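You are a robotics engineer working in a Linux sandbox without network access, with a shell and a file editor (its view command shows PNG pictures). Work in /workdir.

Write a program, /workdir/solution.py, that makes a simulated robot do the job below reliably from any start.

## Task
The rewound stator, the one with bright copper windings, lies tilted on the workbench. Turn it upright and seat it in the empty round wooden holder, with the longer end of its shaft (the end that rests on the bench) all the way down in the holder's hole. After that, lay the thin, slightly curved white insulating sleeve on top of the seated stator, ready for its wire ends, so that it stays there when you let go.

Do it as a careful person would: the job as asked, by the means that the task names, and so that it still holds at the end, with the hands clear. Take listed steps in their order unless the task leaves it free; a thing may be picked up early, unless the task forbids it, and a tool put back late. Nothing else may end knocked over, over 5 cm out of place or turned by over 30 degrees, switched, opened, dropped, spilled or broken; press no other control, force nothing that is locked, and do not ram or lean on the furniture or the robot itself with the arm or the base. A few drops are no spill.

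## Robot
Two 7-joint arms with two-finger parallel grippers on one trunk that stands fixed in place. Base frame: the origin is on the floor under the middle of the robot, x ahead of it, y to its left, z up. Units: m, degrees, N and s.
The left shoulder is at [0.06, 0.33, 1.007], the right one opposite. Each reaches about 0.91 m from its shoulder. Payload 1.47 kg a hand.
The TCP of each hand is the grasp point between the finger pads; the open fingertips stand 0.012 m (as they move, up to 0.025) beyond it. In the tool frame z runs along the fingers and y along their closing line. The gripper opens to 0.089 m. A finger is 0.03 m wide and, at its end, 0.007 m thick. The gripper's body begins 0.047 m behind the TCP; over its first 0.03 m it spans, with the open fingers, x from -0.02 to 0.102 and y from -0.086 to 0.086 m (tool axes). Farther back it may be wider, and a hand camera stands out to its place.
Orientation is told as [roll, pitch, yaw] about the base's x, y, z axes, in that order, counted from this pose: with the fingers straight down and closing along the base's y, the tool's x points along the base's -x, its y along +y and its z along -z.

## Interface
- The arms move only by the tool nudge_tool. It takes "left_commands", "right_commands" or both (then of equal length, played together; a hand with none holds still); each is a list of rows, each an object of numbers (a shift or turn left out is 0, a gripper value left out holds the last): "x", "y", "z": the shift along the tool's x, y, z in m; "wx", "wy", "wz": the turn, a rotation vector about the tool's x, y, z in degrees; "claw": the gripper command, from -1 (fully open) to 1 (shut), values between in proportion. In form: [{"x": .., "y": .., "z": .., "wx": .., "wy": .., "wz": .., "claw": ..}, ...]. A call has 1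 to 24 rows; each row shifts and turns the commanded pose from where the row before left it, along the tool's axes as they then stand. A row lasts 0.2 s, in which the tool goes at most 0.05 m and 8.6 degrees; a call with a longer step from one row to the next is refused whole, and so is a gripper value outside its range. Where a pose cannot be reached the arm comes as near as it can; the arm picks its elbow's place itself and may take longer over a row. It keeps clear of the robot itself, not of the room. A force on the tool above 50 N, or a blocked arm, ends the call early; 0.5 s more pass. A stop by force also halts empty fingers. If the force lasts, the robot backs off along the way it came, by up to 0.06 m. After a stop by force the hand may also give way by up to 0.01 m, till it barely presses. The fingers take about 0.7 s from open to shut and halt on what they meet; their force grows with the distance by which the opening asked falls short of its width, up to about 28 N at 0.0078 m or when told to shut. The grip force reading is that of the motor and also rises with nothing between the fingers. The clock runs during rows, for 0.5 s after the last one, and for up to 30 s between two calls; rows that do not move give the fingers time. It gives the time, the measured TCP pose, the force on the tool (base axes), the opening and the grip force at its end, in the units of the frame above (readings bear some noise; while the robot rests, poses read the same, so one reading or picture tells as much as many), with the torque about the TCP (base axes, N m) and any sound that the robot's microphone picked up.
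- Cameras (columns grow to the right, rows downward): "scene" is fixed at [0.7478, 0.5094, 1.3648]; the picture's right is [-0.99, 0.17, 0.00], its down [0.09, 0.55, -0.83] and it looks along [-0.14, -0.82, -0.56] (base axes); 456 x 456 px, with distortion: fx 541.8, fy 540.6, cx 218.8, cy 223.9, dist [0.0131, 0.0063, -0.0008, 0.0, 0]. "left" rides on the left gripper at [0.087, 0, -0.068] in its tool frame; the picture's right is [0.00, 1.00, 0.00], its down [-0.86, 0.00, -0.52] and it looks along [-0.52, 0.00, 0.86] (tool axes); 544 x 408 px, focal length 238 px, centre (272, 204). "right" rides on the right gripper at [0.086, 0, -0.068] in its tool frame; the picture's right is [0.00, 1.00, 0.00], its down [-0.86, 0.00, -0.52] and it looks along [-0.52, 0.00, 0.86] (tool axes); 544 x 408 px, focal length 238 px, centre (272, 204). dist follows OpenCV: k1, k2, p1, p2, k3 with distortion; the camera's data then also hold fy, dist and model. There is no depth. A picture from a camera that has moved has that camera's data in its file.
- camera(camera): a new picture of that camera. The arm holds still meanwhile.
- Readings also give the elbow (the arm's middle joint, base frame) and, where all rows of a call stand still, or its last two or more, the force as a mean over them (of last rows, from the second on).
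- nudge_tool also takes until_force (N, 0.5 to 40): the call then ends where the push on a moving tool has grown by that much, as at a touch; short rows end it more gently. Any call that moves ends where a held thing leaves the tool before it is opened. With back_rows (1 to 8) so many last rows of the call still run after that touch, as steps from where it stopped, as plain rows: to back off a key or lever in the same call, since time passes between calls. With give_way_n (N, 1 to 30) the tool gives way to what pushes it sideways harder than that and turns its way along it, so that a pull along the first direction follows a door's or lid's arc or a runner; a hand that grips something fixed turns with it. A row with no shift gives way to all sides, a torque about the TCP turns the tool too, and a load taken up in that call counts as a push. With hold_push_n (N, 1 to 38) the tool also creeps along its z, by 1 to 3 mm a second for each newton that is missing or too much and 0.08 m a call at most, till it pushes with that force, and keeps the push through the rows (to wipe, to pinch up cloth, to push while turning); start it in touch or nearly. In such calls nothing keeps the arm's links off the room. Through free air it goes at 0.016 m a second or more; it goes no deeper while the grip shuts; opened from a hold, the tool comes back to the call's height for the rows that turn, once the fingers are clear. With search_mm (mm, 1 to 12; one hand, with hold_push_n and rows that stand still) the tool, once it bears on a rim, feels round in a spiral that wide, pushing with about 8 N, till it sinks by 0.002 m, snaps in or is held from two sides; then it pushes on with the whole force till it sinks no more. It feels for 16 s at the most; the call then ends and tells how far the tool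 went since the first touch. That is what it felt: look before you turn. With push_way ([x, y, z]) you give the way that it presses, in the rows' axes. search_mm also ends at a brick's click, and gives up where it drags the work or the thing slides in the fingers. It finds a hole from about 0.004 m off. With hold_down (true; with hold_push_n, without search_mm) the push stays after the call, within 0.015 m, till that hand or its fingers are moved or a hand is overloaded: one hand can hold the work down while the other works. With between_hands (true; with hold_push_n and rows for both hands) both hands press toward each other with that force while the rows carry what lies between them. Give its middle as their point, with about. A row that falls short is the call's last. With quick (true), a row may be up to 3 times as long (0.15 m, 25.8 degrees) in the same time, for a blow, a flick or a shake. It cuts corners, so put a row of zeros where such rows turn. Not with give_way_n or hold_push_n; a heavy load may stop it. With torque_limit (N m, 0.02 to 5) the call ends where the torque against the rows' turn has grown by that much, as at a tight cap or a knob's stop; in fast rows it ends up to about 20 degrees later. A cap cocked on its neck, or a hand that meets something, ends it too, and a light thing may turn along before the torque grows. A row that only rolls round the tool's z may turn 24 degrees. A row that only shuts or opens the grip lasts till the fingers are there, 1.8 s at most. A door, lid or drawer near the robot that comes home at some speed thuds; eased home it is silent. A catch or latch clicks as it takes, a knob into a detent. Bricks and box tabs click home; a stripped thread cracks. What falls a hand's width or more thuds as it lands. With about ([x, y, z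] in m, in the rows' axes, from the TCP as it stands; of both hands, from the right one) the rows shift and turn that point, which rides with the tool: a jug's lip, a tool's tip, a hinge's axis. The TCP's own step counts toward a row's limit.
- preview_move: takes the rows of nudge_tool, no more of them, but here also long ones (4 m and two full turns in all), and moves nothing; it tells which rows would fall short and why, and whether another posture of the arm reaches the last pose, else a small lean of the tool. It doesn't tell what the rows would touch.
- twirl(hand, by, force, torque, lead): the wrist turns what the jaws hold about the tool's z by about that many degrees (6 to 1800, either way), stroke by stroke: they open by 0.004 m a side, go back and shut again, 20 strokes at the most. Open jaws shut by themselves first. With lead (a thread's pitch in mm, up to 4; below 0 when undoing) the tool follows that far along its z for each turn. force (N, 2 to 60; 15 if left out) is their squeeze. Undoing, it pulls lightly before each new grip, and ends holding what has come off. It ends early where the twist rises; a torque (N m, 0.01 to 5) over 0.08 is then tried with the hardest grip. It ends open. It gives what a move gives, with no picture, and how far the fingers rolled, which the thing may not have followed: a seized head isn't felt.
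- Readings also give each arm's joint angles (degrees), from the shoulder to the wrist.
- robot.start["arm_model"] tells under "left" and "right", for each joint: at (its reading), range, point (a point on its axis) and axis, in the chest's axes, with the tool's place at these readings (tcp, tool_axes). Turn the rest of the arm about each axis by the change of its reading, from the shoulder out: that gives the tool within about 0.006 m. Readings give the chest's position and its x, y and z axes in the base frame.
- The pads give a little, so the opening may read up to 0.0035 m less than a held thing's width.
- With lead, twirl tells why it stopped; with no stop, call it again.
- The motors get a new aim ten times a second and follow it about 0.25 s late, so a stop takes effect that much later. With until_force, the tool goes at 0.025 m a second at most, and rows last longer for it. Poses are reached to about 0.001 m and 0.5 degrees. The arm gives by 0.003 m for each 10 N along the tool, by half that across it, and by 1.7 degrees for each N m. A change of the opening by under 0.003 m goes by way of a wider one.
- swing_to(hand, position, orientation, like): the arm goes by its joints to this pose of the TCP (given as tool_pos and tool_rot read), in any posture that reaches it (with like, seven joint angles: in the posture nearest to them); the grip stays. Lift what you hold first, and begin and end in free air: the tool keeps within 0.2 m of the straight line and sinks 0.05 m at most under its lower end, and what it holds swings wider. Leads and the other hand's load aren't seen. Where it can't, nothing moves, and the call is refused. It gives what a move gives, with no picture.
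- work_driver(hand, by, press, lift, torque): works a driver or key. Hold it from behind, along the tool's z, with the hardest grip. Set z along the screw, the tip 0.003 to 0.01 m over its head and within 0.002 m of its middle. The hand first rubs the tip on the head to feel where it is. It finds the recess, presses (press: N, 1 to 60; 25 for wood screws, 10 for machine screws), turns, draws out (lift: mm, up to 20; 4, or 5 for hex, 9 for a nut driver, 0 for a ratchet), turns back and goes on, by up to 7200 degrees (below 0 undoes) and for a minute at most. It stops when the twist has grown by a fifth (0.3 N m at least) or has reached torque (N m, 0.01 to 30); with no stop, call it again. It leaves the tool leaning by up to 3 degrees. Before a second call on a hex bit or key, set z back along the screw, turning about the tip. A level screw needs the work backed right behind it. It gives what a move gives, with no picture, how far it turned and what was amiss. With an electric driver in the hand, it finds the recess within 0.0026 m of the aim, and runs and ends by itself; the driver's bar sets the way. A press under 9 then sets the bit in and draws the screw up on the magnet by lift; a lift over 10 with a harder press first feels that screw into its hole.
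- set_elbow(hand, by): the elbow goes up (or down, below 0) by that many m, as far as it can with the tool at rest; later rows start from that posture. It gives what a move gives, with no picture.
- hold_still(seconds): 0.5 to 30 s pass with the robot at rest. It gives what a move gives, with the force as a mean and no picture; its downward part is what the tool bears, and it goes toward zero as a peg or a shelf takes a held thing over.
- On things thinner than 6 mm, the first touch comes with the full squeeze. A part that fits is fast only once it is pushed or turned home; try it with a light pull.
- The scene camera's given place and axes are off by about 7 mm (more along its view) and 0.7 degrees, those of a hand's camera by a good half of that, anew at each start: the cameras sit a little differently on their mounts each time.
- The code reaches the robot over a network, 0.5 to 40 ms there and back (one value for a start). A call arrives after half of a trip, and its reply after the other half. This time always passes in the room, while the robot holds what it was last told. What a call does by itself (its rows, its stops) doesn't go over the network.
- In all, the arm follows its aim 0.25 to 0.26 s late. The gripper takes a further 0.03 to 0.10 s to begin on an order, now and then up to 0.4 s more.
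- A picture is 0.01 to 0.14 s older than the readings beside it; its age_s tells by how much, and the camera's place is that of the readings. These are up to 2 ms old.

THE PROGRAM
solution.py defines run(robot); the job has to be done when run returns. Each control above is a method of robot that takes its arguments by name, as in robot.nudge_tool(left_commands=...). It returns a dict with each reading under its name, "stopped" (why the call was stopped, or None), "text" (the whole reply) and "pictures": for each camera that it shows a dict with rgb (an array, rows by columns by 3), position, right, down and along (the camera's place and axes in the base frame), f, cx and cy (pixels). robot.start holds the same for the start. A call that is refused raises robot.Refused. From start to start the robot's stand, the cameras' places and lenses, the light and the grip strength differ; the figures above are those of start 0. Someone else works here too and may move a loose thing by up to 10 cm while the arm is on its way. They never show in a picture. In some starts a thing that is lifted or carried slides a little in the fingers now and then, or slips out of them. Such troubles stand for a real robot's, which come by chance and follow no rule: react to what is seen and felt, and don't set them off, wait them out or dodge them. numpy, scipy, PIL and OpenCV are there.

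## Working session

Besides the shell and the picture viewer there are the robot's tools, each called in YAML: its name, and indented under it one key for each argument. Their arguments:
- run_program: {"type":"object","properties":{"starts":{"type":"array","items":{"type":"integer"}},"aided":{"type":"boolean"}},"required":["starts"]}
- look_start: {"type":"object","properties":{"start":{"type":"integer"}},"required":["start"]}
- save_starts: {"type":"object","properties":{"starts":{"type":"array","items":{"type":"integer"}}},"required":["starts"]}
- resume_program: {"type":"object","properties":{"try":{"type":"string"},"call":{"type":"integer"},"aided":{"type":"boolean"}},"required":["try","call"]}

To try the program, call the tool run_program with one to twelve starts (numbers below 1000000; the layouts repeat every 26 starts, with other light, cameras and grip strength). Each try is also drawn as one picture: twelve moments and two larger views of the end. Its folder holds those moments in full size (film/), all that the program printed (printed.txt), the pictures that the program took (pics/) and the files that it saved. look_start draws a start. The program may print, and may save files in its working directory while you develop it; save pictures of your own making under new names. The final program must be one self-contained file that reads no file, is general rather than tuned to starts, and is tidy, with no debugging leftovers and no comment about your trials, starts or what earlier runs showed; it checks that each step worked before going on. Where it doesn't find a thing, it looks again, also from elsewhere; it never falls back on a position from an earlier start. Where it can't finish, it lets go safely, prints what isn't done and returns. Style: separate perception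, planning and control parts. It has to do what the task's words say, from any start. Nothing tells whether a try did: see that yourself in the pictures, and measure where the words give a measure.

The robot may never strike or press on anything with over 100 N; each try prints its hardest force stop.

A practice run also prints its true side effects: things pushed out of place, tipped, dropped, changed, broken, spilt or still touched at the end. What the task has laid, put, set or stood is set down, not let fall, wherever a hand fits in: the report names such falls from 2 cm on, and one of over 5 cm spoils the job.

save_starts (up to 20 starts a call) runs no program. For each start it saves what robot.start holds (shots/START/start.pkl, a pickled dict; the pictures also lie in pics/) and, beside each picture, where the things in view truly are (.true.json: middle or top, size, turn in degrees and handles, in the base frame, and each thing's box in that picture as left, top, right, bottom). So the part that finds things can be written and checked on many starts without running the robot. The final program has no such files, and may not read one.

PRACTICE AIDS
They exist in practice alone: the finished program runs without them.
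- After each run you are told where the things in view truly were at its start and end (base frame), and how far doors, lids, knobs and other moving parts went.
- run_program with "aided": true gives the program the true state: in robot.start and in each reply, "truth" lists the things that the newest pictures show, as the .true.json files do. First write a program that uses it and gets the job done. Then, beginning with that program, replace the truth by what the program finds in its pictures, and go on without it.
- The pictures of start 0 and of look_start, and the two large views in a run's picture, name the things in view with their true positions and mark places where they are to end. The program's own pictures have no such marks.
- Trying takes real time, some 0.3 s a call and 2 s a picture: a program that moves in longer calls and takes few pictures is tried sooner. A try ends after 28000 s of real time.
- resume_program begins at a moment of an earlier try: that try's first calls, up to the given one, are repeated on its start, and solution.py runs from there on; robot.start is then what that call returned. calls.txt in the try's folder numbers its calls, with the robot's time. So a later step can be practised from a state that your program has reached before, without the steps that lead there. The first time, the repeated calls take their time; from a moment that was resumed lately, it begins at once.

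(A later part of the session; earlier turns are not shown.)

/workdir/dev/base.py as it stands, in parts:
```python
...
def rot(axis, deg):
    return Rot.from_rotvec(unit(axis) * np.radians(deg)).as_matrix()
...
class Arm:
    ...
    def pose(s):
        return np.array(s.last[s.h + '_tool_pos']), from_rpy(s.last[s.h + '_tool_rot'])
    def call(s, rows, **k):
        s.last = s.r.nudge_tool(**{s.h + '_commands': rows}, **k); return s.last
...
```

run_program:
  starts: [1,2,3,4,5,6,7,8,9,10]
  aided: true

```text
start 1: the program ran to its end; ended at 77 s after 61 calls; force stops 0; side effects: none; picture: runs/010_start1/film.png
truly, at the start (base frame, m): rewound stator middle [0.768, -0.234, 0.799], turned 98.0 degrees; right stator holder hole top [0.775, -0.11, 0.766], turned -90.0 degrees; curved glass sleeve middle [0.739, -0.001, 0.762]; slot paper middle [0.762, 0.151, 0.76], turned -2.0 degrees; paper press lever middle [0.806, 0.15, 0.813], turned to -0.0 degrees (shut 0.0, open 31.0); slot paper middle [0.791, 0.058, 0.76], turned -122.0 degrees
truly, at the end (base frame, m): rewound stator middle [0.776, -0.11, 0.827], turned 98.0 degrees; right stator holder hole top [0.775, -0.11, 0.766], turned -90.0 degrees; curved glass sleeve middle [0.782, -0.14, 0.855]; right stator wire end middle [0.75, -0.088, 0.859]; left stator wire end middle [0.757, -0.138, 0.858]; wooden stator holder middle [0.775, -0.11, 0.785], turned -90.0 degrees; brass screw middle [0.834, -0.048, 0.762], turned 57.0 degrees; steel screw middle [0.834, -0.036, 0.762], turned -172.0 degrees; brass screw middle [0.845, -0.043, 0.762], turned 55.0 degrees; steel screw middle [0.834, -0.026, 0.762], turned 154.0 degrees; steel screw middle [0.852, -0.045,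 0.762], turned 60.0 degrees; blue mixer knob middle [0.879, -0.102, 0.77], turned -2.0 degrees; small rubber foot middle [0.841, -0.021, 0.764], turned -90.0 degrees; large rubber foot middle [0.865, -0.055, 0.764], turned -90.0 degrees; medium rubber foot middle [0.863, -0.042, 0.764], turned -90.0 degrees; fan stand spindle middle [0.927, -0.229, 0.844], turned to -0.0 degrees (shut 0.0, open 360.0)
truly, parts that move: paper press lever turns from 0 (shut) to 31 (open) degrees: -0 at the start, -0 to -0 on the way, -0 at the end; fan stand spindle turns from 0 (shut) to 360 (open) degrees: -0 at the start, -0 to -0 on the way, -0 at the end; speed switch stem turns from 0 (shut) to 135 (open) degrees: 0 at the start, 0 to 0 on the way, 0 at the end; combination pliers handle turns from -1 (shut) to 28 (open) degrees: -0 at the start, -0 to -0 on the way, -0 at the end

start 2: the program ran to its end; ended at 106 s after 97 calls; force stops 0; side effects: none; picture: runs/010_start2/film.png
truly, at the start (base frame, m): rewound stator middle [0.718, -0.234, 0.799], turned 98.0 degrees; right stator holder hole top [0.725, -0.11, 0.766], turned -90.0 degrees; curved glass sleeve middle [0.689, -0.001, 0.762]; paper press lever middle [0.756, 0.15, 0.813], turned to -0.0 degrees (shut 0.0, open 31.0); slot paper middle [0.712, 0.151, 0.76], turned -2.0 degrees; green screwdriver middle [0.739, -0.378, 0.768], turned 43.0 degrees; slot paper middle [0.741, 0.058, 0.76], turned -122.0 degrees; combination pliers middle [0.738, -0.425, 0.768], turned -98.0 degrees; wooden stator holder middle [0.725, -0.11, 0.785], turned -90.0 degrees; slot paper middle [0.772, 0.094, 0.76], turned -102.0 degrees; slot paper middle [0.776, 0.089, 0.761], turned -102.0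 degrees; slot paper press middle [0.791, 0.157, 0.793], turned -90.0 degrees; taped mixer shell middle [0.73, 0.301, 0.805], turned -90.0 degrees; combination pliers handle middle [0.751, -0.451, 0.768], turned to -0.0 degrees (shut -1.0, open 28.0); steel screw middle [0.784, -0.026, 0.762], turned 154.0 degrees; small rubber foot middle [0.791, -0.021, 0.764], turned -90.0 degrees
truly, at the end (base frame, m): rewound stator middle [0.724, -0.125, 0.827], turned 124.0 degrees; right stator holder hole top [0.725, -0.125, 0.766], turned -88.0 degrees; curved glass sleeve middle [0.689, -0.001, 0.762]; left stator wire end middle [0.722, -0.157, 0.861]; wooden stator holder middle [0.725, -0.125, 0.785], turned -88.0 degrees; steel screw middle [0.784, -0.036, 0.762], turned -172.0 degrees; blue mixer knob middle [0.829, -0.102, 0.77], turned -2.0 degrees; brass screw middle [0.795, -0.043, 0.762], turned 55.0 degrees; fan stand spindle middle [0.877, -0.229, 0.844], turned to -0.0 degrees (shut 0.0, open 360.0); steel screw middle [0.802, -0.045, 0.762], turned 60.0 degrees; steel screw middle [0.784, -0.026, 0.762], turned 154.0 degrees; large rubber foot middle [0.815, -0.055, 0.764], turned -90.0 degrees; small rubber foot middle [0.791, -0.021, 0.764], turned -90.0 degrees; medium rubber foot middle [0.813, -0.042, 0.764], turned -90.0 degrees; brass screw middle [0.809, -0.026, 0.762], turned -61.0 degrees; brass screw middle [0.828, -0.044, 0.762], turned 57.0 degrees
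truly, parts that move: paper press lever turns from 0 (shut) to 31 (open) degrees: -0 at the start, -0 to -0 on the way, -0 at the end; combination pliers handle turns from -1 (shut) to 28 (open) degrees: -0 at the start, -0 to -0 on the way, -0 at the end; fan stand spindle turns from 0 (shut) to 360 (open) degrees: -0 at the start, -0 to -0 on the way, -0 at the end; speed switch stem turns from 0 (shut) to 135 (open) degrees: 0 at the start, 0 to 0 on the way, 0 at the end

start 3: the program ran to its end; ended at 92 s after 79 calls; force stops 0; side effects: stator on the floor; curved sleeve on the floor; picture: runs/010_start3/film.png
truly, at the start (base frame, m): rewound stator middle [0.768, -0.284, 0.799], turned 98.0 degrees; right stator holder hole top [0.775, -0.16, 0.766], turned -90.0 degrees; curved glass sleeve middle [0.739, -0.051, 0.762]
truly, at the end (base frame, m): rewound stator middle [-0.094, -0.381, 0.039], turned 94.0 degrees; right stator holder hole top [0.79, -0.159, 0.766], turned -86.0 degrees; curved glass sleeve middle [0.26, -0.274, 0.002]; green plastic stool middle [0.457, -0.2, 0.215], turned -98.0 degrees
truly, parts that move: fan stand spindle turns from 0 (shut) to 360 (open) degrees: -0 at the start, -0 to -0 on the way, -0 at the end; paper press lever turns from 0 (shut) to 31 (open) degrees: -0 at the start, -0 to -0 on the way, -0 at the end; green long-nose pliers handle turns from 2 (shut) to -22 (open) degrees: -0 at the start, -0 to -0 on the way, -0 at the end; speed switch stem turns from 0 (shut) to 135 (open) degrees: 0 at the start, 0 to 0 on the way, 0 at the end; combination pliers handle turns from -1 (shut) to 28 (open) degrees: -0 at the start, -0 to -0 on the way, -0 at the end

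start 4: the program ran to its end; ended at 83 s after 70 calls; force stops 0; side effects: none; picture: runs/010_start4/film.png
truly, at the start (base frame, m): rewound stator middle [0.768, -0.234, 0.799], turned 98.0 degrees; right stator holder hole top [0.775, -0.11, 0.766], turned -90.0 degrees; curved glass sleeve middle [0.739, 0.0, 0.762]
truly, at the end (base frame, m): rewound stator middle [0.771, -0.119, 0.827], turned 113.0 degrees; right stator holder hole top [0.771, -0.119, 0.766], turned -90.0 degrees; curved glass sleeve middle [0.776, -0.143, 0.856]; right stator wire end middle [0.74, -0.105, 0.857]; left stator wire end middle [0.76, -0.155, 0.856]; wooden stator holder middle [0.771, -0.119, 0.785], turned -90.0 degrees; steel screw middle [0.834, -0.036, 0.762], turned -172.0 degrees; brass screw middle [0.845, -0.043, 0.762], turned 55.0 degrees; blue mixer knob middle [0.879, -0.102, 0.77], turned -2.0 degrees; steel screw middle [0.852, -0.045, 0.762], turned 60.0 degrees; steel screw middle [0.834, -0.026, 0.762], turned 154.0 degrees; fan stand spindle middle [0.927, -0.229, 0.844], turned to -0.0 degrees (shut 0.0, open 360.0); large rubber foot middle [0.865, -0.055, 0.764], turned -90.0 degrees; small rubber foot middle [0.841, -0.021, 0.764], turned -90.0 degrees; medium rubber foot middle [0.863, -0.042, 0.764], turned -90.0 degrees; brass screw middle [0.859, -0.026, 0.762], turned -61.0 degrees
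truly, parts that move: fan stand spindle turns from 0 (shut) to 360 (open) degrees: -0 at the start, -0 to -0 on the way, -0 at the end; green long-nose pliers handle turns from 2 (shut) to -22 (open) degrees: -0 at the start, -0 to -0 on the way, -0 at the end; speed switch stem turns from 0 (shut) to 135 (open) degrees: 0 at the start, 0 to 0 on the way, 0 at the end; combination pliers handle turns from -1 (shut) to 28 (open) degrees: -0 at the start, -0 to -0 on the way, -0 at the end; paper press lever turns from 0 (shut) to 31 (open) degrees: -0 at the start, -0 to -0 on the way, -0 at the end

start 5: the program ran to its end; ended at 34 s after 30 calls; force stops 0; side effects: none; picture: runs/010_start5/film.png
truly, at the start (base frame, m): rewound stator middle [0.718, -0.234, 0.799], turned 98.0 degrees; right stator holder hole top [0.725, -0.11, 0.766], turned -90.0 degrees; curved glass sleeve middle [0.689, -0.001, 0.762]
truly, at the end (base frame, m): rewound stator middle [0.724, -0.23, 0.799], turned 98.0 degrees; right stator holder hole top [0.725, -0.11, 0.766], turned -90.0 degrees; curved glass sleeve middle [0.689, -0.001, 0.762]; left stator wire end middle [0.74, -0.251, 0.837]; right stator wire end middle [0.733, -0.201, 0.834]; fan stand spindle middle [0.877, -0.229, 0.844], turned to -0.0 degrees (shut 0.0, open 360.0); wooden stator holder middle [0.725, -0.11, 0.785], turned -90.0 degrees; green screwdriver middle [0.739, -0.378, 0.768], turned 43.0 degrees; small fan stand middle [0.877, -0.229, 0.8], turned -90.0 degrees; white two-pin plug middle [0.845, -0.317, 0.768], turned -160.0 degrees; black test probe middle [0.821, -0.332, 0.764], turned 137.0 degrees; speed switch stem middle [0.879, -0.288, 0.781],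 turned to 0.0 degrees (shut 0.0, open 135.0); combination pliers middle [0.738, -0.425, 0.768], turned -98.0 degrees; blue mixer knob middle [0.829, -0.102, 0.77], turned -2.0 degrees; rotary speed switch middle [0.898, -0.322, 0.781], turned 34.0 degrees; brass screw middle [0.784, -0.048, 0.762], turned 57.0 degrees
truly, parts that move: fan stand spindle turns from 0 (shut) to 360 (open) degrees: -0 at the start, -0 to -0 on the way, -0 at the end; green long-nose pliers handle turns from 2 (shut) to -22 (open) degrees: -0 at the start, -0 to -0 on the way, -0 at the end; speed switch stem turns from 0 (shut) to 135 (open) degrees: 0 at the start, 0 to 0 on the way, 0 at the end; combination pliers handle turns from -1 (shut) to 28 (open) degrees: -0 at the start, -0 to -0 on the way, -0 at the end

start 6: the program ran to its end; ended at 83 s after 70 calls; force stops 0; side effects: none; picture: runs/010_start6/film.png
truly, at the start (base frame, m): rewound stator middle [0.768, -0.284, 0.799], turned 98.0 degrees; right stator holder hole top [0.775, -0.16, 0.766], turned -90.0 degrees; curved glass sleeve middle [0.739, -0.051, 0.762]
truly, at the end (base frame, m): rewound stator middle [0.772, -0.157, 0.827], turned 128.0 degrees; curved glass sleeve middle [0.779, -0.186, 0.855]; right stator wire end middle [0.732, -0.137, 0.858]; left stator wire end middle [0.786, -0.202, 0.853]; wooden stator holder middle [0.773, -0.156, 0.785], turned -93.0 degrees; steel screw middle [0.834, -0.086, 0.762], turned -172.0 degrees; brass screw middle [0.845, -0.093, 0.762], turned 55.0 degrees; steel screw middle [0.834, -0.076, 0.762], turned 154.0 degrees; steel screw middle [0.852, -0.095, 0.762], turned 60.0 degrees; blue mixer knob middle [0.879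, -0.152, 0.77], turned -2.0 degrees; small rubber foot middle [0.841, -0.071, 0.764], turned -90.0 degrees; large rubber foot middle [0.865, -0.105, 0.764], turned -90.0 degrees; medium rubber foot middle [0.863, -0.092, 0.764], turned -90.0 degrees; brass screw middle [0.859, -0.076, 0.762], turned -61.0 degrees; fan stand spindle middle [0.927, -0.279, 0.844], turned to -0.0 degrees (shut 0.0, open 360.0); brass screw middle [0.878, -0.094, 0.762], turned 57.0 degrees
truly, parts that move: fan stand spindle turns from 0 (shut) to 360 (open) degrees: -0 at the start, -0 to -0 on the way, -0 at the end; paper press lever turns from 0 (shut) to 31 (open) degrees: -0 at the start, -0 to -0 on the way, -0 at the end; green long-nose pliers handle turns from 2 (shut) to -22 (open) degrees: -0 at the start, -0 to -0 on the way, -0 at the end; speed switch stem turns from 0 (shut) to 135 (open) degrees: 0 at the start, 0 to 0 on the way, 0 at the end; combination pliers handle turns from -1 (shut) to 28 (open) degrees: -0 at the start, -0 to -0 on the way, -0 at the end

start 7: the program ran to its end; ended at 82 s after 71 calls; force stops 0; side effects: curved sleeve on the floor; picture: runs/010_start7/film.png
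truly, at the start (base frame, m): rewound stator middle [0.768, -0.234, 0.799], turned 98.0 degrees; right stator holder hole top [0.775, -0.11, 0.766], turned -90.0 degrees; curved glass sleeve middle [0.739, -0.001, 0.762]; slot paper middle [0.762, 0.151, 0.76], turned -2.0 degrees; paper press lever middle [0.806, 0.15, 0.813], turned to -0.0 degrees (shut 0.0, open 31.0); slot paper middle [0.791, 0.058, 0.76], turned -122.0 degrees; taped mixer shell middle [0.78, 0.301, 0.805], turned -90.0 degrees
truly, at the end (base frame, m): rewound stator middle [0.456, -0.231, 0.469], turned 94.0 degrees; right stator holder hole top [0.776, -0.11, 0.766], turned -90.0 degrees; curved glass sleeve middle [0.52, -0.384, 0.002]; right stator wire end middle [0.461, -0.188, 0.492]; green plastic stool middle [0.455, -0.15, 0.215], turned -98.0 degrees; wooden stator holder middle [0.776, -0.11, 0.785], turned -90.0 degrees; green screwdriver middle [0.789, -0.378, 0.768], turned 43.0 degrees; combination pliers middle [0.788, -0.425, 0.768], turned -98.0 degrees
truly, parts that move: paper press lever turns from 0 (shut) to 31 (open) degrees: -0 at the start, -0 to -0 on the way, -0 at the end; fan stand spindle turns from 0 (shut) to 360 (open) degrees: -0 at the start, -0 to -0 on the way, -0 at the end; speed switch stem turns from 0 (shut) to 135 (open) degrees: 0 at the start, 0 to 0 on the way, 0 at the end; combination pliers handle turns from -1 (shut) to 28 (open) degrees: -0 at the start, -0 to -0 on the way, -0 at the end

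start 8: the program ran to its end; ended at 104 s after 96 calls; force stops 0; side effects: none; picture: runs/010_start8/film.png
truly, at the start (base frame, m): rewound stator middle [0.718, -0.234, 0.799], turned 98.0 degrees; right stator holder hole top [0.725, -0.11, 0.766], turned -90.0 degrees; curved glass sleeve middle [0.689, -0.001, 0.762]; paper press lever middle [0.756, 0.15, 0.813], turned to -0.0 degrees (shut 0.0, open 31.0); slot paper middle [0.712, 0.151, 0.76], turned -2.0 degrees; slot paper middle [0.741, 0.058, 0.76], turned -122.0 degrees; slot paper press middle [0.791, 0.157, 0.793], turned -90.0 degrees; slot paper middle [0.772, 0.094, 0.76], turned -102.0 degrees; taped mixer shell middle [0.73, 0.301, 0.805], turned -90.0 degrees; slot paper middle [0.776, 0.089, 0.761], turned -102.0 degrees; wooden stator holder middle [0.725, -0.11, 0.785], turned -90.0 degrees; red wire stripper middle [0.759, 0.22, 0.765], turned -142.0 degrees; red wire stripper handle middle [0.78, 0.209, 0.764], turned to 0.0 degrees (shut 10.0, open -14.0); steel screw middle [0.784, -0.026, 0.762], turned 154.0 degrees; small rubber foot middle [0.791, -0.021, 0.764], turned -90.0 degrees; steel screw middle [0.784, -0.036, 0.762], turned -172.0 degrees
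truly, at the end (base frame, m): rewound stator middle [0.725, -0.108, 0.827], turned 117.0 degrees; curved glass sleeve middle [0.689, -0.001, 0.762]; right stator wire end middle [0.692, -0.096, 0.859]; left stator wire end middle [0.716, -0.142, 0.859]; wooden stator holder middle [0.725, -0.11, 0.785], turned -90.0 degrees; steel screw middle [0.784, -0.036, 0.762], turned -172.0 degrees; brass screw middle [0.795, -0.043, 0.762], turned 55.0 degrees; steel screw middle [0.784, -0.026, 0.762], turned 154.0 degrees; steel screw middle [0.802, -0.045, 0.762], turned 60.0 degrees; blue mixer knob middle [0.829, -0.102, 0.77], turned -2.0 degrees; small rubber foot middle [0.791, -0.021, 0.764], turned -90.0 degrees; large rubber foot middle [0.815, -0.055, 0.764], turned -90.0 degrees; medium rubber foot middle [0.813, -0.042, 0.764], turned -90.0 degrees; fan stand spindle middle [0.877, -0.229, 0.844], turned to -0.0 degrees (shut 0.0, open 360.0); brass screw middle [0.809, -0.026, 0.762], turned -61.0 degrees; brass screw middle [0.828, -0.044, 0.762], turned 57.0 degrees
truly, parts that move: paper press lever turns from 0 (shut) to 31 (open) degrees: -0 at the start, -0 to -0 on the way, -0 at the end; red wire stripper handle turns from 10 (shut) to -14 (open) degrees: 0 at the start, 0 to 0 on the way, 0 at the end; fan stand spindle turns from 0 (shut) to 360 (open) degrees: -0 at the start, -0 to -0 on the way, -0 at the end; speed switch stem turns from 0 (shut) to 135 (open) degrees: 0 at the start, 0 to 0 on the way, 0 at the end; combination pliers handle turns from -1 (shut) to 28 (open) degrees: -0 at the start, -0 to -0 on the way, -0 at the end

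start 9: the program ran to its end; ended at 115 s after 86 calls; force stops 0; side effects: stator on the floor; curved sleeve on the floor; picture: runs/010_start9/film.png
truly, at the start (base frame, m): rewound stator middle [0.768, -0.284, 0.799], turned 98.0 degrees; right stator holder hole top [0.775, -0.16, 0.766], turned -90.0 degrees; curved glass sleeve middle [0.739, -0.051, 0.762]
truly, at the end (base frame, m): rewound stator middle [-0.553, -1.059, 0.049], turned -150.0 degrees; right stator holder hole top [0.775, -0.16, 0.766], turned -90.0 degrees; curved glass sleeve middle [0.065, -0.817, 0.002]; fan carton middle [-0.149, -0.946, 0.11], turned -110.0 degrees; narrow tied carton middle [0.127, -0.87, 0.12], turned -104.0 degrees; small carton middle [0.018, -0.716, 0.1], turned -109.0 degrees; old pump motor middle [0.078, -1.015, 0.125], turned -90.0 degrees
truly, parts that move: fan stand spindle turns from 0 (shut) to 360 (open) degrees: -0 at the start, -0 to -0 on the way, -0 at the end; paper press lever turns from 0 (shut) to 31 (open) degrees: -0 at the start, -0 to -0 on the way, -0 at the end; green long-nose pliers handle turns from 2 (shut) to -22 (open) degrees: -0 at the start, -0 to -0 on the way, -0 at the end; speed switch stem turns from 0 (shut) to 135 (open) degrees: 0 at the start, 0 to 0 on the way, 0 at the end; combination pliers handle turns from -1 (shut) to 28 (open) degrees: -0 at the start, -0 to -0 on the way, -0 at the end; wide cabinet door turns from 0 (shut) to 100 (open) degrees: 0 at the start, 0 to 0 on the way, 0 at the end

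start 10: the program ran to its end; ended at 76 s after 61 calls; force stops 0; side effects: none; picture: runs/010_start10/film.png
truly, at the start (base frame, m): rewound stator middle [0.768, -0.234, 0.799], turned 98.0 degrees; right stator holder hole top [0.775, -0.11, 0.766], turned -90.0 degrees; curved glass sleeve middle [0.739, -0.001, 0.762]; paper press lever middle [0.806, 0.15, 0.813], turned to -0.0 degrees (shut 0.0, open 31.0); slot paper middle [0.762, 0.151, 0.76], turned -2.0 degrees; slot paper middle [0.791, 0.058, 0.76], turned -122.0 degrees; taped mixer shell middle [0.78, 0.301, 0.805], turned -90.0 degrees; slot paper middle [0.822, 0.094, 0.76], turned -102.0 degrees; slot paper press middle [0.841, 0.157, 0.793], turned -90.0 degrees; slot paper middle [0.826, 0.089, 0.761], turned -102.0 degrees; wooden stator holder middle [0.775, -0.11, 0.785], turned -90.0 degrees
truly, at the end (base frame, m): rewound stator middle [0.775, -0.109, 0.827], turned 95.0 degrees; right stator holder hole top [0.776, -0.11, 0.766], turned -90.0 degrees; curved glass sleeve middle [0.784, -0.139, 0.855]; right stator wire end middle [0.75, -0.085, 0.859]; left stator wire end middle [0.756, -0.135, 0.857]; wooden stator holder middle [0.776, -0.11, 0.785], turned -90.0 degrees; steel screw middle [0.834, -0.036, 0.762], turned -172.0 degrees; brass screw middle [0.845, -0.043, 0.762], turned 55.0 degrees; steel screw middle [0.834, -0.026, 0.762], turned 154.0 degrees; steel screw middle [0.852, -0.045, 0.762], turned 60.0 degrees; blue mixer knob middle [0.879, -0.102, 0.77], turned -2.0 degrees; small rubber foot middle [0.841, -0.021, 0.764], turned -90.0 degrees; large rubber foot middle [0.865, -0.055, 0.764], turned -90.0 degrees; medium rubber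 foot middle [0.863, -0.042, 0.764], turned -90.0 degrees; fan stand spindle middle [0.927, -0.229, 0.844], turned to -0.0 degrees (shut 0.0, open 360.0); brass screw middle [0.859, -0.026, 0.762], turned -61.0 degrees
truly, parts that move: paper press lever turns from 0 (shut) to 31 (open) degrees: -0 at the start, -0 to -0 on the way, -0 at the end; fan stand spindle turns from 0 (shut) to 360 (open) degrees: -0 at the start, -0 to -0 on the way, -0 at the end; green long-nose pliers handle turns from 2 (shut) to -22 (open) degrees: -0 at the start, -0 to -0 on the way, -0 at the end; speed switch stem turns from 0 (shut) to 135 (open) degrees: 0 at the start, 0 to 0 on the way, 0 at the end; combination pliers handle turns from -1 (shut) to 28 (open) degrees: -0 at the start, -0 to -0 on the way, -0 at the end
```

```bash
cd /workdir; cat > dev/brief.py <<'E'
import sys,re
for d in sys.argv[1:]:
    print('==',d)
    on=False; n=0
    for l in open(d+'/out.txt'):
        if l.startswith('at '): on=True
        if l.startswith('slv'): break
        if not on: continue
        l=re.sub(r' SL .*?\] ',' ',l); l=re.sub(r'\s+',' ',l).replace('[]','').replace(', ',',').replace('0.','.')
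        l=re.sub(r'stopped in row (\d+) \(right hand\): (.{22}).*? p \[',r'STOP\1 \2 p [',l)
        l=re.sub(r' p \[.*?,.*?,(.*?)\]',r' z\1',l)
        print(l[:170])
E
python3 dev/brief.py runs/010_start{3,5,7,9}
```

```text
== runs/010_start3
at 22.9 z.8347 F [-.7,.4,.1] w .0889 | st [.768,-.284,.799] 98.0 56 inhand [-54. . 1.] H [ .775 -.16 ]  
grip 24.3 z.8349 F [.0,-.2,.1] w .0115 | st [.768,-.284,.799] 98.0 56 inhand [-54.1 . 1.2] H [ .775 -.16 ]  
lift 26.1 z.8431 F [-.2,.6,-8.6] w .0115 | st [.769,-.284,.805] 98.0 54 inhand [-54.5 .2 12.5] H [ .775 -.16 ]  
turn 28.7 z.8756 F [-.1,-.1,-8.0] w .0115 | st [.768,-.287,.824] 99.0 27 inhand [-53.5 .2 12.4] H [ .775 -.16 ]  
turn 31.1 z.8854 F [-.9,.0,-6.9] w .0115 | st [.764,-.289,.829] 10.0 6 inhand [-54.9 -.1 17.3] H [ .775 -.16 ]  
up 33.0 z.9399 F [-.4,-.7,-8.6] w .0115 | st [.764,-.289,.883] 10.0 6 inhand [-55.5 -.4 16.5] H [ .775 -.16 ]  
over 35.8 z.9411 F [-.2,-.4,-7.7] w .0115 | st [.782,-.16,.885] 10.0 6 inhand [-54.6 .5 17.2] H [ .775 -.16 ]  
over 37.1 z.9307 F [-.4,-.7,-7.3] w .0115 | st [.78,-.159,.874] 10.0 6 inhand [-55.3 .1 16.4] H [ .775 -.16 ]  
down 38.4 STOP4 the force on the tool  z.9277 F [.3,-.1,-4.5] w .0115 | st [.781,-.158,.871] 10.0 6 inhand [-55.3 .4 16.9] H [ .775 -.16 ]  
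over 39.6 z.9299 F [-.5,.1,-7.5] w .0115 | st [.782,-.158,.873] 10.0 6 inhand [-55.4 -.4 17.4] H [ .775 -.16 ]  
down 41.0 STOP4 the force on the tool  z.9277 F [-.3,-.1,-3.3] w .0115 | st [.782,-.158,.871] 10.0 6 inhand [-55.3 -.6 16.9] H [ .775 -.16 ]  
over 42.2 z.9309 F [-.2,-.4,-7.7] w .0115 | st [.781,-.159,.874] 10.0 6 inhand [-55.5 -.3 17.1] H [ .775 -.16 ]  
down 43.5 STOP4 the force on the tool  z.9276 F [-.4,-.6,-2.7] w .0115 | st [.781,-.159,.871] 10.0 6 inhand [-55.3 -.1 16.5] H [ .775 -.16 ]  
over 44.7 z.9301 F [.1,.1,-7.9] w .0115 | st [.781,-.159,.874] 10.0 6 inhand [-54.7 -.4 16.6] H [ .775 -.16 ]  
down 46.0 STOP4 the force on the tool  z.9277 F [1.0,-.1,-4.9] w .0115 | st [.782,-.159,.871] 10.0 6 inhand [-55.3 .1 16.9] H [ .775 -.16 ]  
open 47.2 z.928 F [-3.2,-1.4,.4] w .0441 | st [.757,-.165,.865] 103.0 29 inhand [-64. 2.8 -7. ] H [ .775 -.16 ]  
back 49.0 z.9764 F [.0,.5,-.1] w .0441 | st [-.073,-.431,.042] 38.0 52 inhand [-1014.7 157.8 -764.9] H [ .79 -.159] ['heard: thud,thud'] 
look 52.6 z.9694 F [.0,-.5,-.6] w .0441 | st [-.095,-.378,.039] 94.0 56 inhand [-1224.6 93.6 348. ] H [ .79 -.159]  
== runs/010_start5
at 22.6 z.8356 F [-.5,-.3,.1] w .0888 | st [.718,-.234,.799] 98.0 56 inhand [-54.6 .9 1.6] H [ .725 -.11 ]  
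grip 24.0 z.8357 F [.7,-.9,.0] w .0115 | st [.718,-.234,.799] 98.0 56 inhand [-54.7 .6 1.7] H [ .725 -.11 ]  
lift 25.6 z.8443 F [.3,.5,-6.5] w .0115 | st [.721,-.233,.803] 98.0 50 inhand [-54.5 .3 16.1] H [ .725 -.11 ]  
turn 27.5 STOP7 the held thing left th z.8621 F [.5,.5,-.9] w .0 | st [.724,-.23,.799] 98.0 56 inhand [-59. -8.6 28.5] H [ .725 -.11 ]  
lost 3.0 z.862 F [.5,.4,.2] w .0 | st [.724,-.23,.799] 98.0 56 inhand [-59. -5.8 28.4] H [ .725 -.11 ]  
look 34.3 z.947 F [.6,.3,-.5] w .0889 | st [.724,-.23,.799] 98.0 56 inhand [-4.500e+01 -1.000e-01 1.457e+02] H [ .725 -.11 ]  
== runs/010_start7
at 22.5 z.8347 F [.3,.4,-.2] w .0889 | st [.768,-.234,.799] 98.0 56 inhand [-54.5 -.6 9.9] H [ .775 -.11 ]  
grip 23.9 z.8347 F [.1,.2,.0] w .0115 | st [.768,-.234,.799] 98.0 56 inhand [-54.6 -.5 9.8] H [ .775 -.11 ]  
lift 25.4 z.8428 F [.4,-.5,-7.8] w .0115 | st [.769,-.234,.805] 98.0 53 inhand [-54. -.2 12.3] H [ .775 -.11 ]  
turn 28.1 z.874 F [-.6,-.3,-8.5] w .0115 | st [.769,-.236,.822] 99.0 27 inhand [-54.1 -.2 12.6] H [ .775 -.11 ]  
turn 3.6 z.8864 F [.1,-1.3,-6.9] w .0115 | st [.763,-.242,.826] 101.0 3 inhand [-59. .2 15.5] H [ .775 -.11 ]  
up 32.6 z.9408 F [-.3,.6,-7.8] w .0115 | st [.761,-.242,.88] 101.0 3 inhand [-59.4 .2 15.3] H [ .775 -.11 ]  
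over 35.3 z.9455 F [.6,.2,-7.4] w .0115 | st [.778,-.109,.885] 101.0 3 inhand [-59.1 -.1 15.1] H [ .775 -.11 ]  
over 36.5 z.935 F [-.5,-.5,-7.6] w .0115 | st [.779,-.11,.875] 101.0 3 inhand [-58.6 -.2 15.4] H [ .775 -.11 ]  
down 37.9 STOP4 the force on the tool  z.9313 F [.8,.5,-3.6] w .0115 | st [.778,-.11,.871] 101.0 3 inhand [-59. .1 14.6] H [ .775 -.11 ]  
over 39.1 z.9343 F [-.5,.0,-7.5] w .0115 | st [.778,-.109,.874] 101.0 2 inhand [-59. -. 14.8] H [ .775 -.11 ]  
down 4.4 STOP4 the force on the tool  z.9315 F [.1,.1,-4.7] w .0115 | st [.779,-.109,.871] 101.0 2 inhand [-59.2 .2 15. ] H [ .775 -.11 ]  
over 41.7 z.9345 F [.9,-.4,-8.8] w .0115 | st [.775,-.11,.874] 101.0 2 inhand [-59.2 -.1 14.3] H [ .775 -.11 ]  
down 43.1 STOP4 the force on the tool  z.9312 F [.1,.3,-4.8] w .0115 | st [.776,-.11,.871] 101.0 2 inhand [-59. .1 14.2] H [ .775 -.11 ]  
over 44.3 z.9347 F [.2,.2,-7.5] w .0115 | st [.777,-.11,.874] 101.0 2 inhand [-59.3 .2 14.9] H [ .775 -.11 ]  
down 45.6 STOP4 the force on the tool  z.9313 F [1.0,-.8,-4.7] w .0115 | st [.777,-.109,.871] 102.0 2 inhand [-59.1 .1 13.7] H [ .775 -.11 ]  
open 46.8 z.9314 F [-1.0,-.6,1.1] w .0439 | st [.514,-.213,.484] 96.0 38 inhand [-475.8 69.3 -212.5] H [ .776 -.11 ] ['heard: thud'] 
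back 48.5 z.9842 F [.0,.8,-.1] w .0439 | st [.457,-.235,.469] 95.0 56 inhand [-548.5 85.1 -254.3] H [ .776 -.11 ]  
look 52.1 z.9658 F [-.9,-.1,.5] w .0439 | st [.457,-.235,.469] 95.0 56 inhand [-508.5 77.2 273.4] H [ .776 -.11 ]  
== runs/010_start9
at 22.7 z.8348 F [.0,.1,-.2] w .0887 | st [.768,-.284,.799] 98.0 56 inhand [-53.5 1.1 1.3] H [ .775 -.16 ]  
grip 24.1 z.835 F [.5,.0,.5] w .0116 | st [.768,-.283,.799] 98.0 56 inhand [-53.5 -. 1.5] H [ .775 -.16 ]  
lift 25.6 z.8394 F [-.1,-.1,-8.0] w .0116 | st [.77,-.283,.801] 98.0 53 inhand [-53.5 .1 13.1] H [ .775 -.16 ]  
turn 28.1 z.8738 F [-.3,.7,-7.2] w .0116 | st [.768,-.286,.822] 97.0 27 inhand [-53.6 .1 12.8] H [ .775 -.16 ]  
turn 3.5 z.8791 F [.0,-.6,-7.5] w .0116 | st [.76,-.29,.825] 97.0 1 inhand [-53. . 12.2] H [ .775 -.16 ]  
up 32.4 z.9349 F [.6,.0,-8.0] w .0116 | st [.76,-.29,.881] 97.0 0 inhand [-52.8 .1 12.7] H [ .775 -.16 ]  
over 35.2 z.9398 F [1.7,.0,3.5] w .0128 | st [.774,-.17,.871] 97.0 10 inhand [-68.2 8.7 1.3] H [ .775 -.16 ]  
over 36.6 z.9394 F [-.2,-.7,-4.2] w .0128 | st [.78,-.16,.871] 10.0 14 inhand [-68.4 9.9 4.8] H [ .775 -.16 ]  
down 37.9 STOP4 the force on the tool  z.9404 F [2.3,-1.8,-.5] w .0119 | st [.78,-.154,.87] 99.0 9 inhand [-7.4 3.8 4.4] H [ .775 -.16 ]  
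over 39.1 z.9428 F [-.2,.1,-6.9] w .0114 | st [.784,-.156,.872] 98.0 7 inhand [-7.5 1.2 6.5] H [ .775 -.16 ]  
down 4.5 STOP5 the force on the tool  z.942 F [-.2,-.9,-2.6] w .0114 | st [.785,-.156,.871] 99.0 8 inhand [-7.8 1.5 5.5] H [ .775 -.16 ]  
over 41.7 z.9426 F [.7,-1.0,-7.9] w .0114 | st [.783,-.157,.872] 98.0 6 inhand [-7.2 . 7.3] H [ .775 -.16 ]  
down 43.1 STOP5 the force on the tool  z.942 F [.9,.2,-2.2] w .0114 | st [.784,-.157,.871] 98.0 6 inhand [-7.7 .9 6.4] H [ .775 -.16 ]  
over 44.3 z.943 F [-.1,.1,-8.2] w .0114 | st [.783,-.159,.872] 99.0 4 inhand [-7.4 .2 9.3] H [ .775 -.16 ]  
down 45.8 STOP5 the force on the tool  z.9423 F [.6,.5,-.6] w .0114 | st [.783,-.158,.871] 99.0 5 inhand [-7.9 -.4 7.8] H [ .775 -.16 ]  
open 47.0 z.9424 F [.1,-.1,-.2] w .044 | st [.607,-.225,.73] 123.0 157 inhand [-231.6 41.6 -157.6] H [ .775 -.16 ]  
back 48.7 z.9919 F [-1.1,-.4,.8] w .044 | st [.297,-.262,.452] 147.0 74 inhand [-59.5 36.3 -419.8] H [ .775 -.16 ] ['heard: thud'] 
look 52.2 z.9694 F [.2,-.5,-.9] w .044 | st [-.613,-1.043,.049] -112.0 138 inhand [-1726.2 678.1 4.7] H [ .775 -.16 ] ['heard: thud'] 
```

```bash
cd /workdir; python3 - <<'E'
import re
for s in [1,2,4,6,8,10]:
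    print('==',s); on=False; sl=False; k=0
    for l in open(f'runs/010_start{s}/out.txt'):
        n=l.split()[0]
        if n=='grip': on=True
        if n=='slv': sl=True
        if not on: continue
        p=re.search(r' p \[(.*?)\]',l).group(1); w=re.search(r' w (\S+)',l).group(1)
        st=re.search(r'st \[(.*?)\] (\S+) (\S+) inhand \[(.*?)\]',l)
        if not sl:
            if n in('open','back','look'): continue
            print(n,p,'|',st.group(1),st.group(3),'|',' '.join(st.group(4).split()))
        elif s in (2,) and k<9:
            k+=1; print(n,l[len(n):].split(' p ')[0][:70],p,w,re.search(r'SL \[(.*?)\]',l).group(1))
E
```

```text
== 1
grip 0.8109, -0.2275, 0.8334 | 0.768, -0.234, 0.799 56 | -54.8 0.4 7.9
lift 0.8115, -0.2273, 0.8382 | 0.77, -0.233, 0.801 53 | -55. -0.2 10.9
turn 0.7896, -0.2328, 0.8745 | 0.769, -0.236, 0.823 27 | -54.5 0.1 10.8
turn 0.7556, -0.2415, 0.8806 | 0.759, -0.241, 0.825 1 | -54.7 0. 10.3
up 0.7568, -0.2405, 0.9347 | 0.76, -0.24, 0.879 1 | -54.9 0. 10.2
over 0.7714, -0.1104, 0.9409 | 0.775, -0.11, 0.882 0 | -58. 0.2 11.
over 0.7716, -0.1102, 0.9341 | 0.775, -0.11, 0.876 0 | -57.2 0.3 10.6
down 0.7732, -0.1101, 0.8857 | 0.777, -0.11, 0.827 1 | -57.8 0.4 10.8
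== 2
grip 0.7601, -0.2293, 0.8341 | 0.718, -0.235, 0.799 56 | -54.3 0. 9.2
lift 0.7588, -0.2297, 0.8413 | 0.72, -0.235, 0.803 51 | -53.1 0. 13.4
turn 0.7388, -0.2372, 0.8713 | 0.718, -0.239, 0.819 28 | -54.9 0.2 12.5
turn 0.7075, -0.2473, 0.8804 | 0.711, -0.244, 0.824 3 | -55.2 -0.3 12.6
up 0.7079, -0.2475, 0.9338 | 0.712, -0.244, 0.878 3 | -54.5 -0.5 13.
over 0.7243, -0.1129, 0.941 | 0.728, -0.11, 0.881 3 | -58.7 0.1 13.2
over 0.7245, -0.1111, 0.9377 | 0.728, -0.108, 0.871 3 | -65.5 0.2 13.6
down 0.7246, -0.1112, 0.9377 | 0.728, -0.108, 0.871 3 | -65.5 0.2 13.5
over 0.724, -0.111, 0.9408 | 0.727, -0.108, 0.874 3 | -65.5 0.4 13.6
down 0.724, -0.1119, 0.9379 | 0.728, -0.109, 0.871 3 | -65.6 0.6 14.1
over 0.7232, -0.1107, 0.9414 | 0.727, -0.107, 0.871 3 | -69. -0. 14.8
down 0.7238, -0.111, 0.9414 | 0.727, -0.107, 0.871 3 | -69.1 -0.5 14.3
over 0.7239, -0.1125, 0.9447 | 0.727, -0.109, 0.874 3 | -69.4 -0.1 14.3
down 0.7252, -0.1123, 0.9414 | 0.728, -0.109, 0.871 3 | -69.2 0.2 13.7
slv  54.0  0.6633, -0.0689, 0.937 0.0889 0.689, -0.001, 0.762
pre28  57.8  0.6634, -0.0689, 0.9348 0.0176 0.689, -0.001, 0.762
pre  58.6  0.6638, -0.0682, 0.9322 0.0176 0.689, -0.001, 0.762
down  64.7  0.6696, -0.0727, 0.9131 0.0176 0.689, -0.001, 0.762
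grip  65.6  0.6697, -0.0727, 0.9142 0.0001 0.689, -0.001, 0.762
lift  66.5  0.6695, -0.0727, 0.9185 0.0001 0.689, -0.001, 0.762
pre28  69.9  0.6693, -0.0739, 0.9175 0.018 0.689, -0.001, 0.762
pre  70.7  0.6695, -0.0733, 0.9159 0.018 0.689, -0.001, 0.762
down  78.5  0.6793, -0.0789, 0.8935 0.018 0.689, -0.001, 0.762
== 4
grip 0.8091, -0.2293, 0.8353 | 0.768, -0.235, 0.799 56 | -54.1 -0.3 10.7
lift 0.8094, -0.231, 0.8397 | 0.77, -0.237, 0.801 53 | -53.9 0.2 13.4
turn 0.7864, -0.2388, 0.8735 | 0.768, -0.241, 0.821 26 | -54. 0.3 13.7
turn 0.7561, -0.2476, 0.8822 | 0.763, -0.245, 0.827 1 | -54. -0.3 13.7
up 0.7557, -0.2473, 0.9366 | 0.763, -0.245, 0.882 1 | -53.4 -0. 13.9
over 0.7697, -0.1115, 0.9391 | 0.777, -0.109, 0.884 1 | -53.8 -0.2 14.
over 0.7685, -0.1132, 0.9295 | 0.776, -0.111, 0.875 1 | -53.2 0.1 14.1
down 0.7687, -0.1125, 0.9253 | 0.776, -0.11, 0.871 1 | -53.1 -0.4 13.6
over 0.7684, -0.1116, 0.9286 | 0.776, -0.109, 0.874 1 | -53.4 -0.4 14.
down 0.7675, -0.1119, 0.9256 | 0.775, -0.11, 0.871 1 | -53.4 0.4 13.6
over 0.7696, -0.1123, 0.9286 | 0.777, -0.11, 0.874 1 | -53.4 -0.1 13.8
down 0.7692, -0.1118, 0.9256 | 0.777, -0.11, 0.871 2 | -53.4 0.6 13.9
over 0.7691, -0.1114, 0.9283 | 0.776, -0.109, 0.873 1 | -54.1 -0.2 13.6
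down 0.7691, -0.1118, 0.9256 | 0.776, -0.109, 0.871 1 | -53.5 -0.6 13.4
== 6
grip 0.8099, -0.28, 0.836 | 0.768, -0.285, 0.799 56 | -55. -0.7 11.1
lift 0.8104, -0.28, 0.8415 | 0.771, -0.286, 0.802 52 | -54.3 0.5 14.
turn 0.7887, -0.2889, 0.874 | 0.766, -0.291, 0.823 33 | -55. -0. 9.5
turn 0.7574, -0.2975, 0.881 | 0.759, -0.295, 0.825 7 | -55.2 0.1 9.7
up 0.7574, -0.2991, 0.9369 | 0.759, -0.296, 0.881 7 | -55.1 -0.5 9.8
over 0.7796, -0.1589, 0.94 | 0.782, -0.156, 0.879 6 | -60.1 -0. 11.3
over 0.778, -0.1597, 0.9359 | 0.78, -0.157, 0.875 6 | -60. 0.1 10.8
down 0.7785, -0.1597, 0.9323 | 0.78, -0.157, 0.871 6 | -60.5 0.1 10.2
over 0.7786, -0.1596, 0.9354 | 0.781, -0.157, 0.874 6 | -60.5 0.3 11.3
down 0.7794, -0.16, 0.9322 | 0.781, -0.157, 0.871 6 | -60.4 -0.1 10.4
over 0.7785, -0.1597, 0.9356 | 0.78, -0.157, 0.874 6 | -60.8 0.1 10.4
down 0.7784, -0.1597, 0.9324 | 0.78, -0.157, 0.871 6 | -60.6 0.1 10.1
over 0.7788, -0.1601, 0.935 | 0.781, -0.157, 0.874 6 | -60.1 -0.2 10.9
down 0.78, -0.1601, 0.9321 | 0.781, -0.157, 0.871 6 | -60.4 -0.4 9.5
== 8
grip 0.7593, -0.2286, 0.8347 | 0.718, -0.234, 0.799 56 | -53.9 -0.5 10.1
lift 0.7588, -0.2285, 0.8411 | 0.72, -0.234, 0.802 52 | -53.6 -0.1 14.
turn 0.7367, -0.2352, 0.8711 | 0.718, -0.237, 0.819 27 | -53.7 -0. 13.6
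turn 0.7069, -0.2456, 0.8821 | 0.713, -0.244, 0.826 2 | -54.7 0.7 14.1
up 0.7072, -0.245, 0.9372 | 0.713, -0.243, 0.881 2 | -54.8 0.3 13.9
over 0.7202, -0.112, 0.9416 | 0.726, -0.11, 0.886 2 | -54.2 0.2 13.8
over 0.7212, -0.1101, 0.9305 | 0.727, -0.108, 0.875 2 | -54.1 0.1 13.8
down 0.7221, -0.111, 0.9268 | 0.728, -0.109, 0.871 2 | -54.5 0.3 13.6
over 0.72, -0.1105, 0.9301 | 0.726, -0.108, 0.874 2 | -54.7 -0.2 13.9
down 0.7207, -0.1106, 0.9265 | 0.726, -0.108, 0.871 2 | -54.3 -0.4 13.
over 0.7211, -0.1126, 0.9305 | 0.727, -0.111, 0.875 2 | -54.1 0.6 13.6
down 0.7206, -0.1123, 0.8827 | 0.726, -0.11, 0.827 2 | -54.5 -0.2 13.
== 10
grip 0.8091, -0.2272, 0.8352 | 0.768, -0.233, 0.799 56 | -54. -0.1 10.6
lift 0.809, -0.2268, 0.8436 | 0.771, -0.232, 0.803 50 | -53.5 -0.1 16.1
turn 0.7876, -0.2328, 0.8713 | 0.769, -0.236, 0.819 27 | -53.6 0.2 14.7
turn 0.7591, -0.2377, 0.8801 | 0.764, -0.238, 0.825 2 | -53.3 0.4 14.7
up 0.7579, -0.2374, 0.9361 | 0.763, -0.237, 0.88 2 | -54.4 -0.4 14.6
over 0.7724, -0.1107, 0.9411 | 0.777, -0.111, 0.886 2 | -53.5 0.3 13.9
over 0.7728, -0.1096, 0.93 | 0.778, -0.109, 0.875 2 | -53.3 -0.5 14.6
down 0.7729, -0.1098, 0.8824 | 0.778, -0.11, 0.827 2 | -53.7 0.3 14.4
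```

```bash
cd /workdir; sed -n 24,36p runs/010_start4/calls.txt | tr '\n' ';'; grep -n "^over" runs/010_start4/out.txt | cut -c1-30 | head -3; cat > dev/e6.py <<'E'
def run(robot):
    A = Arm(robot, 'right'); A.last = robot.hold_still(seconds=0.5)
    T = {}
    def upd(r):
        for t in r.get('truth', []): T[t['name']] = t
    upd(robot.start); upd(robot.camera(camera='scene'))
    def st():
        t = T['rewound stator']
        return np.array(t['centre']), rot([0,0,1], t['yaw'] - 90) @ rot([0,1,0], t['tilt']) @ [0,0,1]
    def hole(): return np.array(T['right stator holder hole']['top'])
    c, a = st(); p0, R0 = A.pose(); tip_t = R0.T @ (c - 0.061 * a - p0); h0 = hole()
    out = open('out.txt', 'w')
    def tip():
        p, R = A.pose(); return p + R @ tip_t
    def show(n, r):
        upd(r); t = T['rewound stator']; p, R = A.pose()
        print(n, r['time_s'], (r['stopped'] or '')[:16], 'tip', (1000 * (tip() - h0)).round(1), 'F', r['right_contact_force'], r['right_torque'], '| tilt', t['tilt'], (1000 * R.T @ (st()[0] - p)).round(), 'H', (1000*(hole() - h0))[:2].round(), [l for l in r['text'].split('\n') if not l.startswith(('left','right','chest','time','stopped'))], file=out)
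        return r
    def shift(d, n=1, pad=2, **k):
        d = A.pose()[1].T @ np.array(d) / n
        return A.call([dict(x=float(d[0]), y=float(d[1]), z=float(d[2]))] * n + [{}] * pad, **k)
    show('start', A.last)
    for i in range(3): show('still', A.call([{}] * 2))
    for d in [[0.0005,0,0]] * 3 + [[-0.0005,0,0]] * 3 + [[0,0.0005,0]] * 3 + [[0,-0.0005,0]] * 3:
        show('step %s' % d, shift(d))
    for off in [[0.0025, 0], [0, -0.003], [-0.002, 0.002]]:
        for i in range(2): r = shift(h0 + [off[0], off[1], 0.047] - tip(), 6)
        show('hover', r)
        show('touch', shift([0,0,-0.006], 3, 0, until_force=4))
        way = A.pose()[1].T @ [0, 0, -1.0]
        show('search', A.call([{}] * 3, hold_push_n=10, search_mm=5, push_way=[float(x) for x in way]))
        show('up', shift([0, 0, h0[2] + 0.049 - tip()[2]], 10))
        h0 = hole()
    out.close()
E
cat dev/base.py dev/e6.py > solution.py
```

```text
24 31.8 s nudge_tool;25 31.8 s camera;26 33.8 s nudge_tool;27 33.8 s camera;28 36.8 s nudge_tool;29 36.8 s camera;30 36.8 s camera;31 38.0 s nudge_tool;32 39.4 s nudge_tool;33 39.4 s camera;34 40.6 s nudge_tool;35 41.9 s nudge_tool;36 41.9 s camera;14:over 36.8  p [0.7697, -0.11
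15:over 38.0  p [0.7685, -0.11
17:over 40.6  p [0.7684, -0.11
```

resume_program:
  try: "runs/010_start4"
  call: 31
  aided: true

```text
start 4: the program ran to its end; ended at 119 s after 32 calls; force stops 0; side effects: stator is still touched; picture: runs/011_start4/film.png
truly, at the start (base frame, m): rewound stator middle [0.768, -0.234, 0.799], turned 98.0 degrees; right stator holder hole top [0.775, -0.11, 0.766], turned -90.0 degrees; curved glass sleeve middle [0.739, 0.0, 0.762]
truly, at the end (base frame, m): rewound stator middle [0.774, -0.116, 0.873], turned 118.0 degrees; right stator holder hole top [0.773, -0.113, 0.766], turned -90.0 degrees; curved glass sleeve middle [0.739, 0.0, 0.762]; right stator wire end middle [0.742, -0.106, 0.905]; left stator wire end middle [0.766, -0.151, 0.903]; wooden stator holder middle [0.773, -0.113, 0.785], turned -90.0 degrees; blue mixer knob middle [0.879, -0.102, 0.77], turned -2.0 degrees; brass screw middle [0.845, -0.043, 0.762], turned 55.0 degrees; large rubber foot middle [0.865, -0.055, 0.764], turned -90.0 degrees; small rubber foot middle [0.841, -0.021, 0.764], turned -90.0 degrees; medium rubber foot middle [0.863, -0.042, 0.764], turned -90.0 degrees; fan stand spindle middle [0.927, -0.229, 0.844], turned to -0.0 degrees (shut 0.0, open 360.0); slot paper middle [0.854, -0.001, 0.76], turned -52.0 degrees; nylon coupling block middle [0.932, -0.152, 0.763], turned -145.0 degrees; small fan stand middle [0.927, -0.229, 0.8], turned -90.0 degrees; slot paper middle [0.791, 0.058, 0.76], turned -122.0 degrees
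truly, parts that move: fan stand spindle turns from 0 (shut) to 360 (open) degrees: -0 at the start, -0 to -0 on the way, -0 at the end; green long-nose pliers handle turns from 2 (shut) to -22 (open) degrees: -0 at the start, -0 to -0 on the way, -0 at the end; combination pliers handle turns from -1 (shut) to 28 (open) degrees: -0 at the start, -0 to -0 on the way, -0 at the end
```

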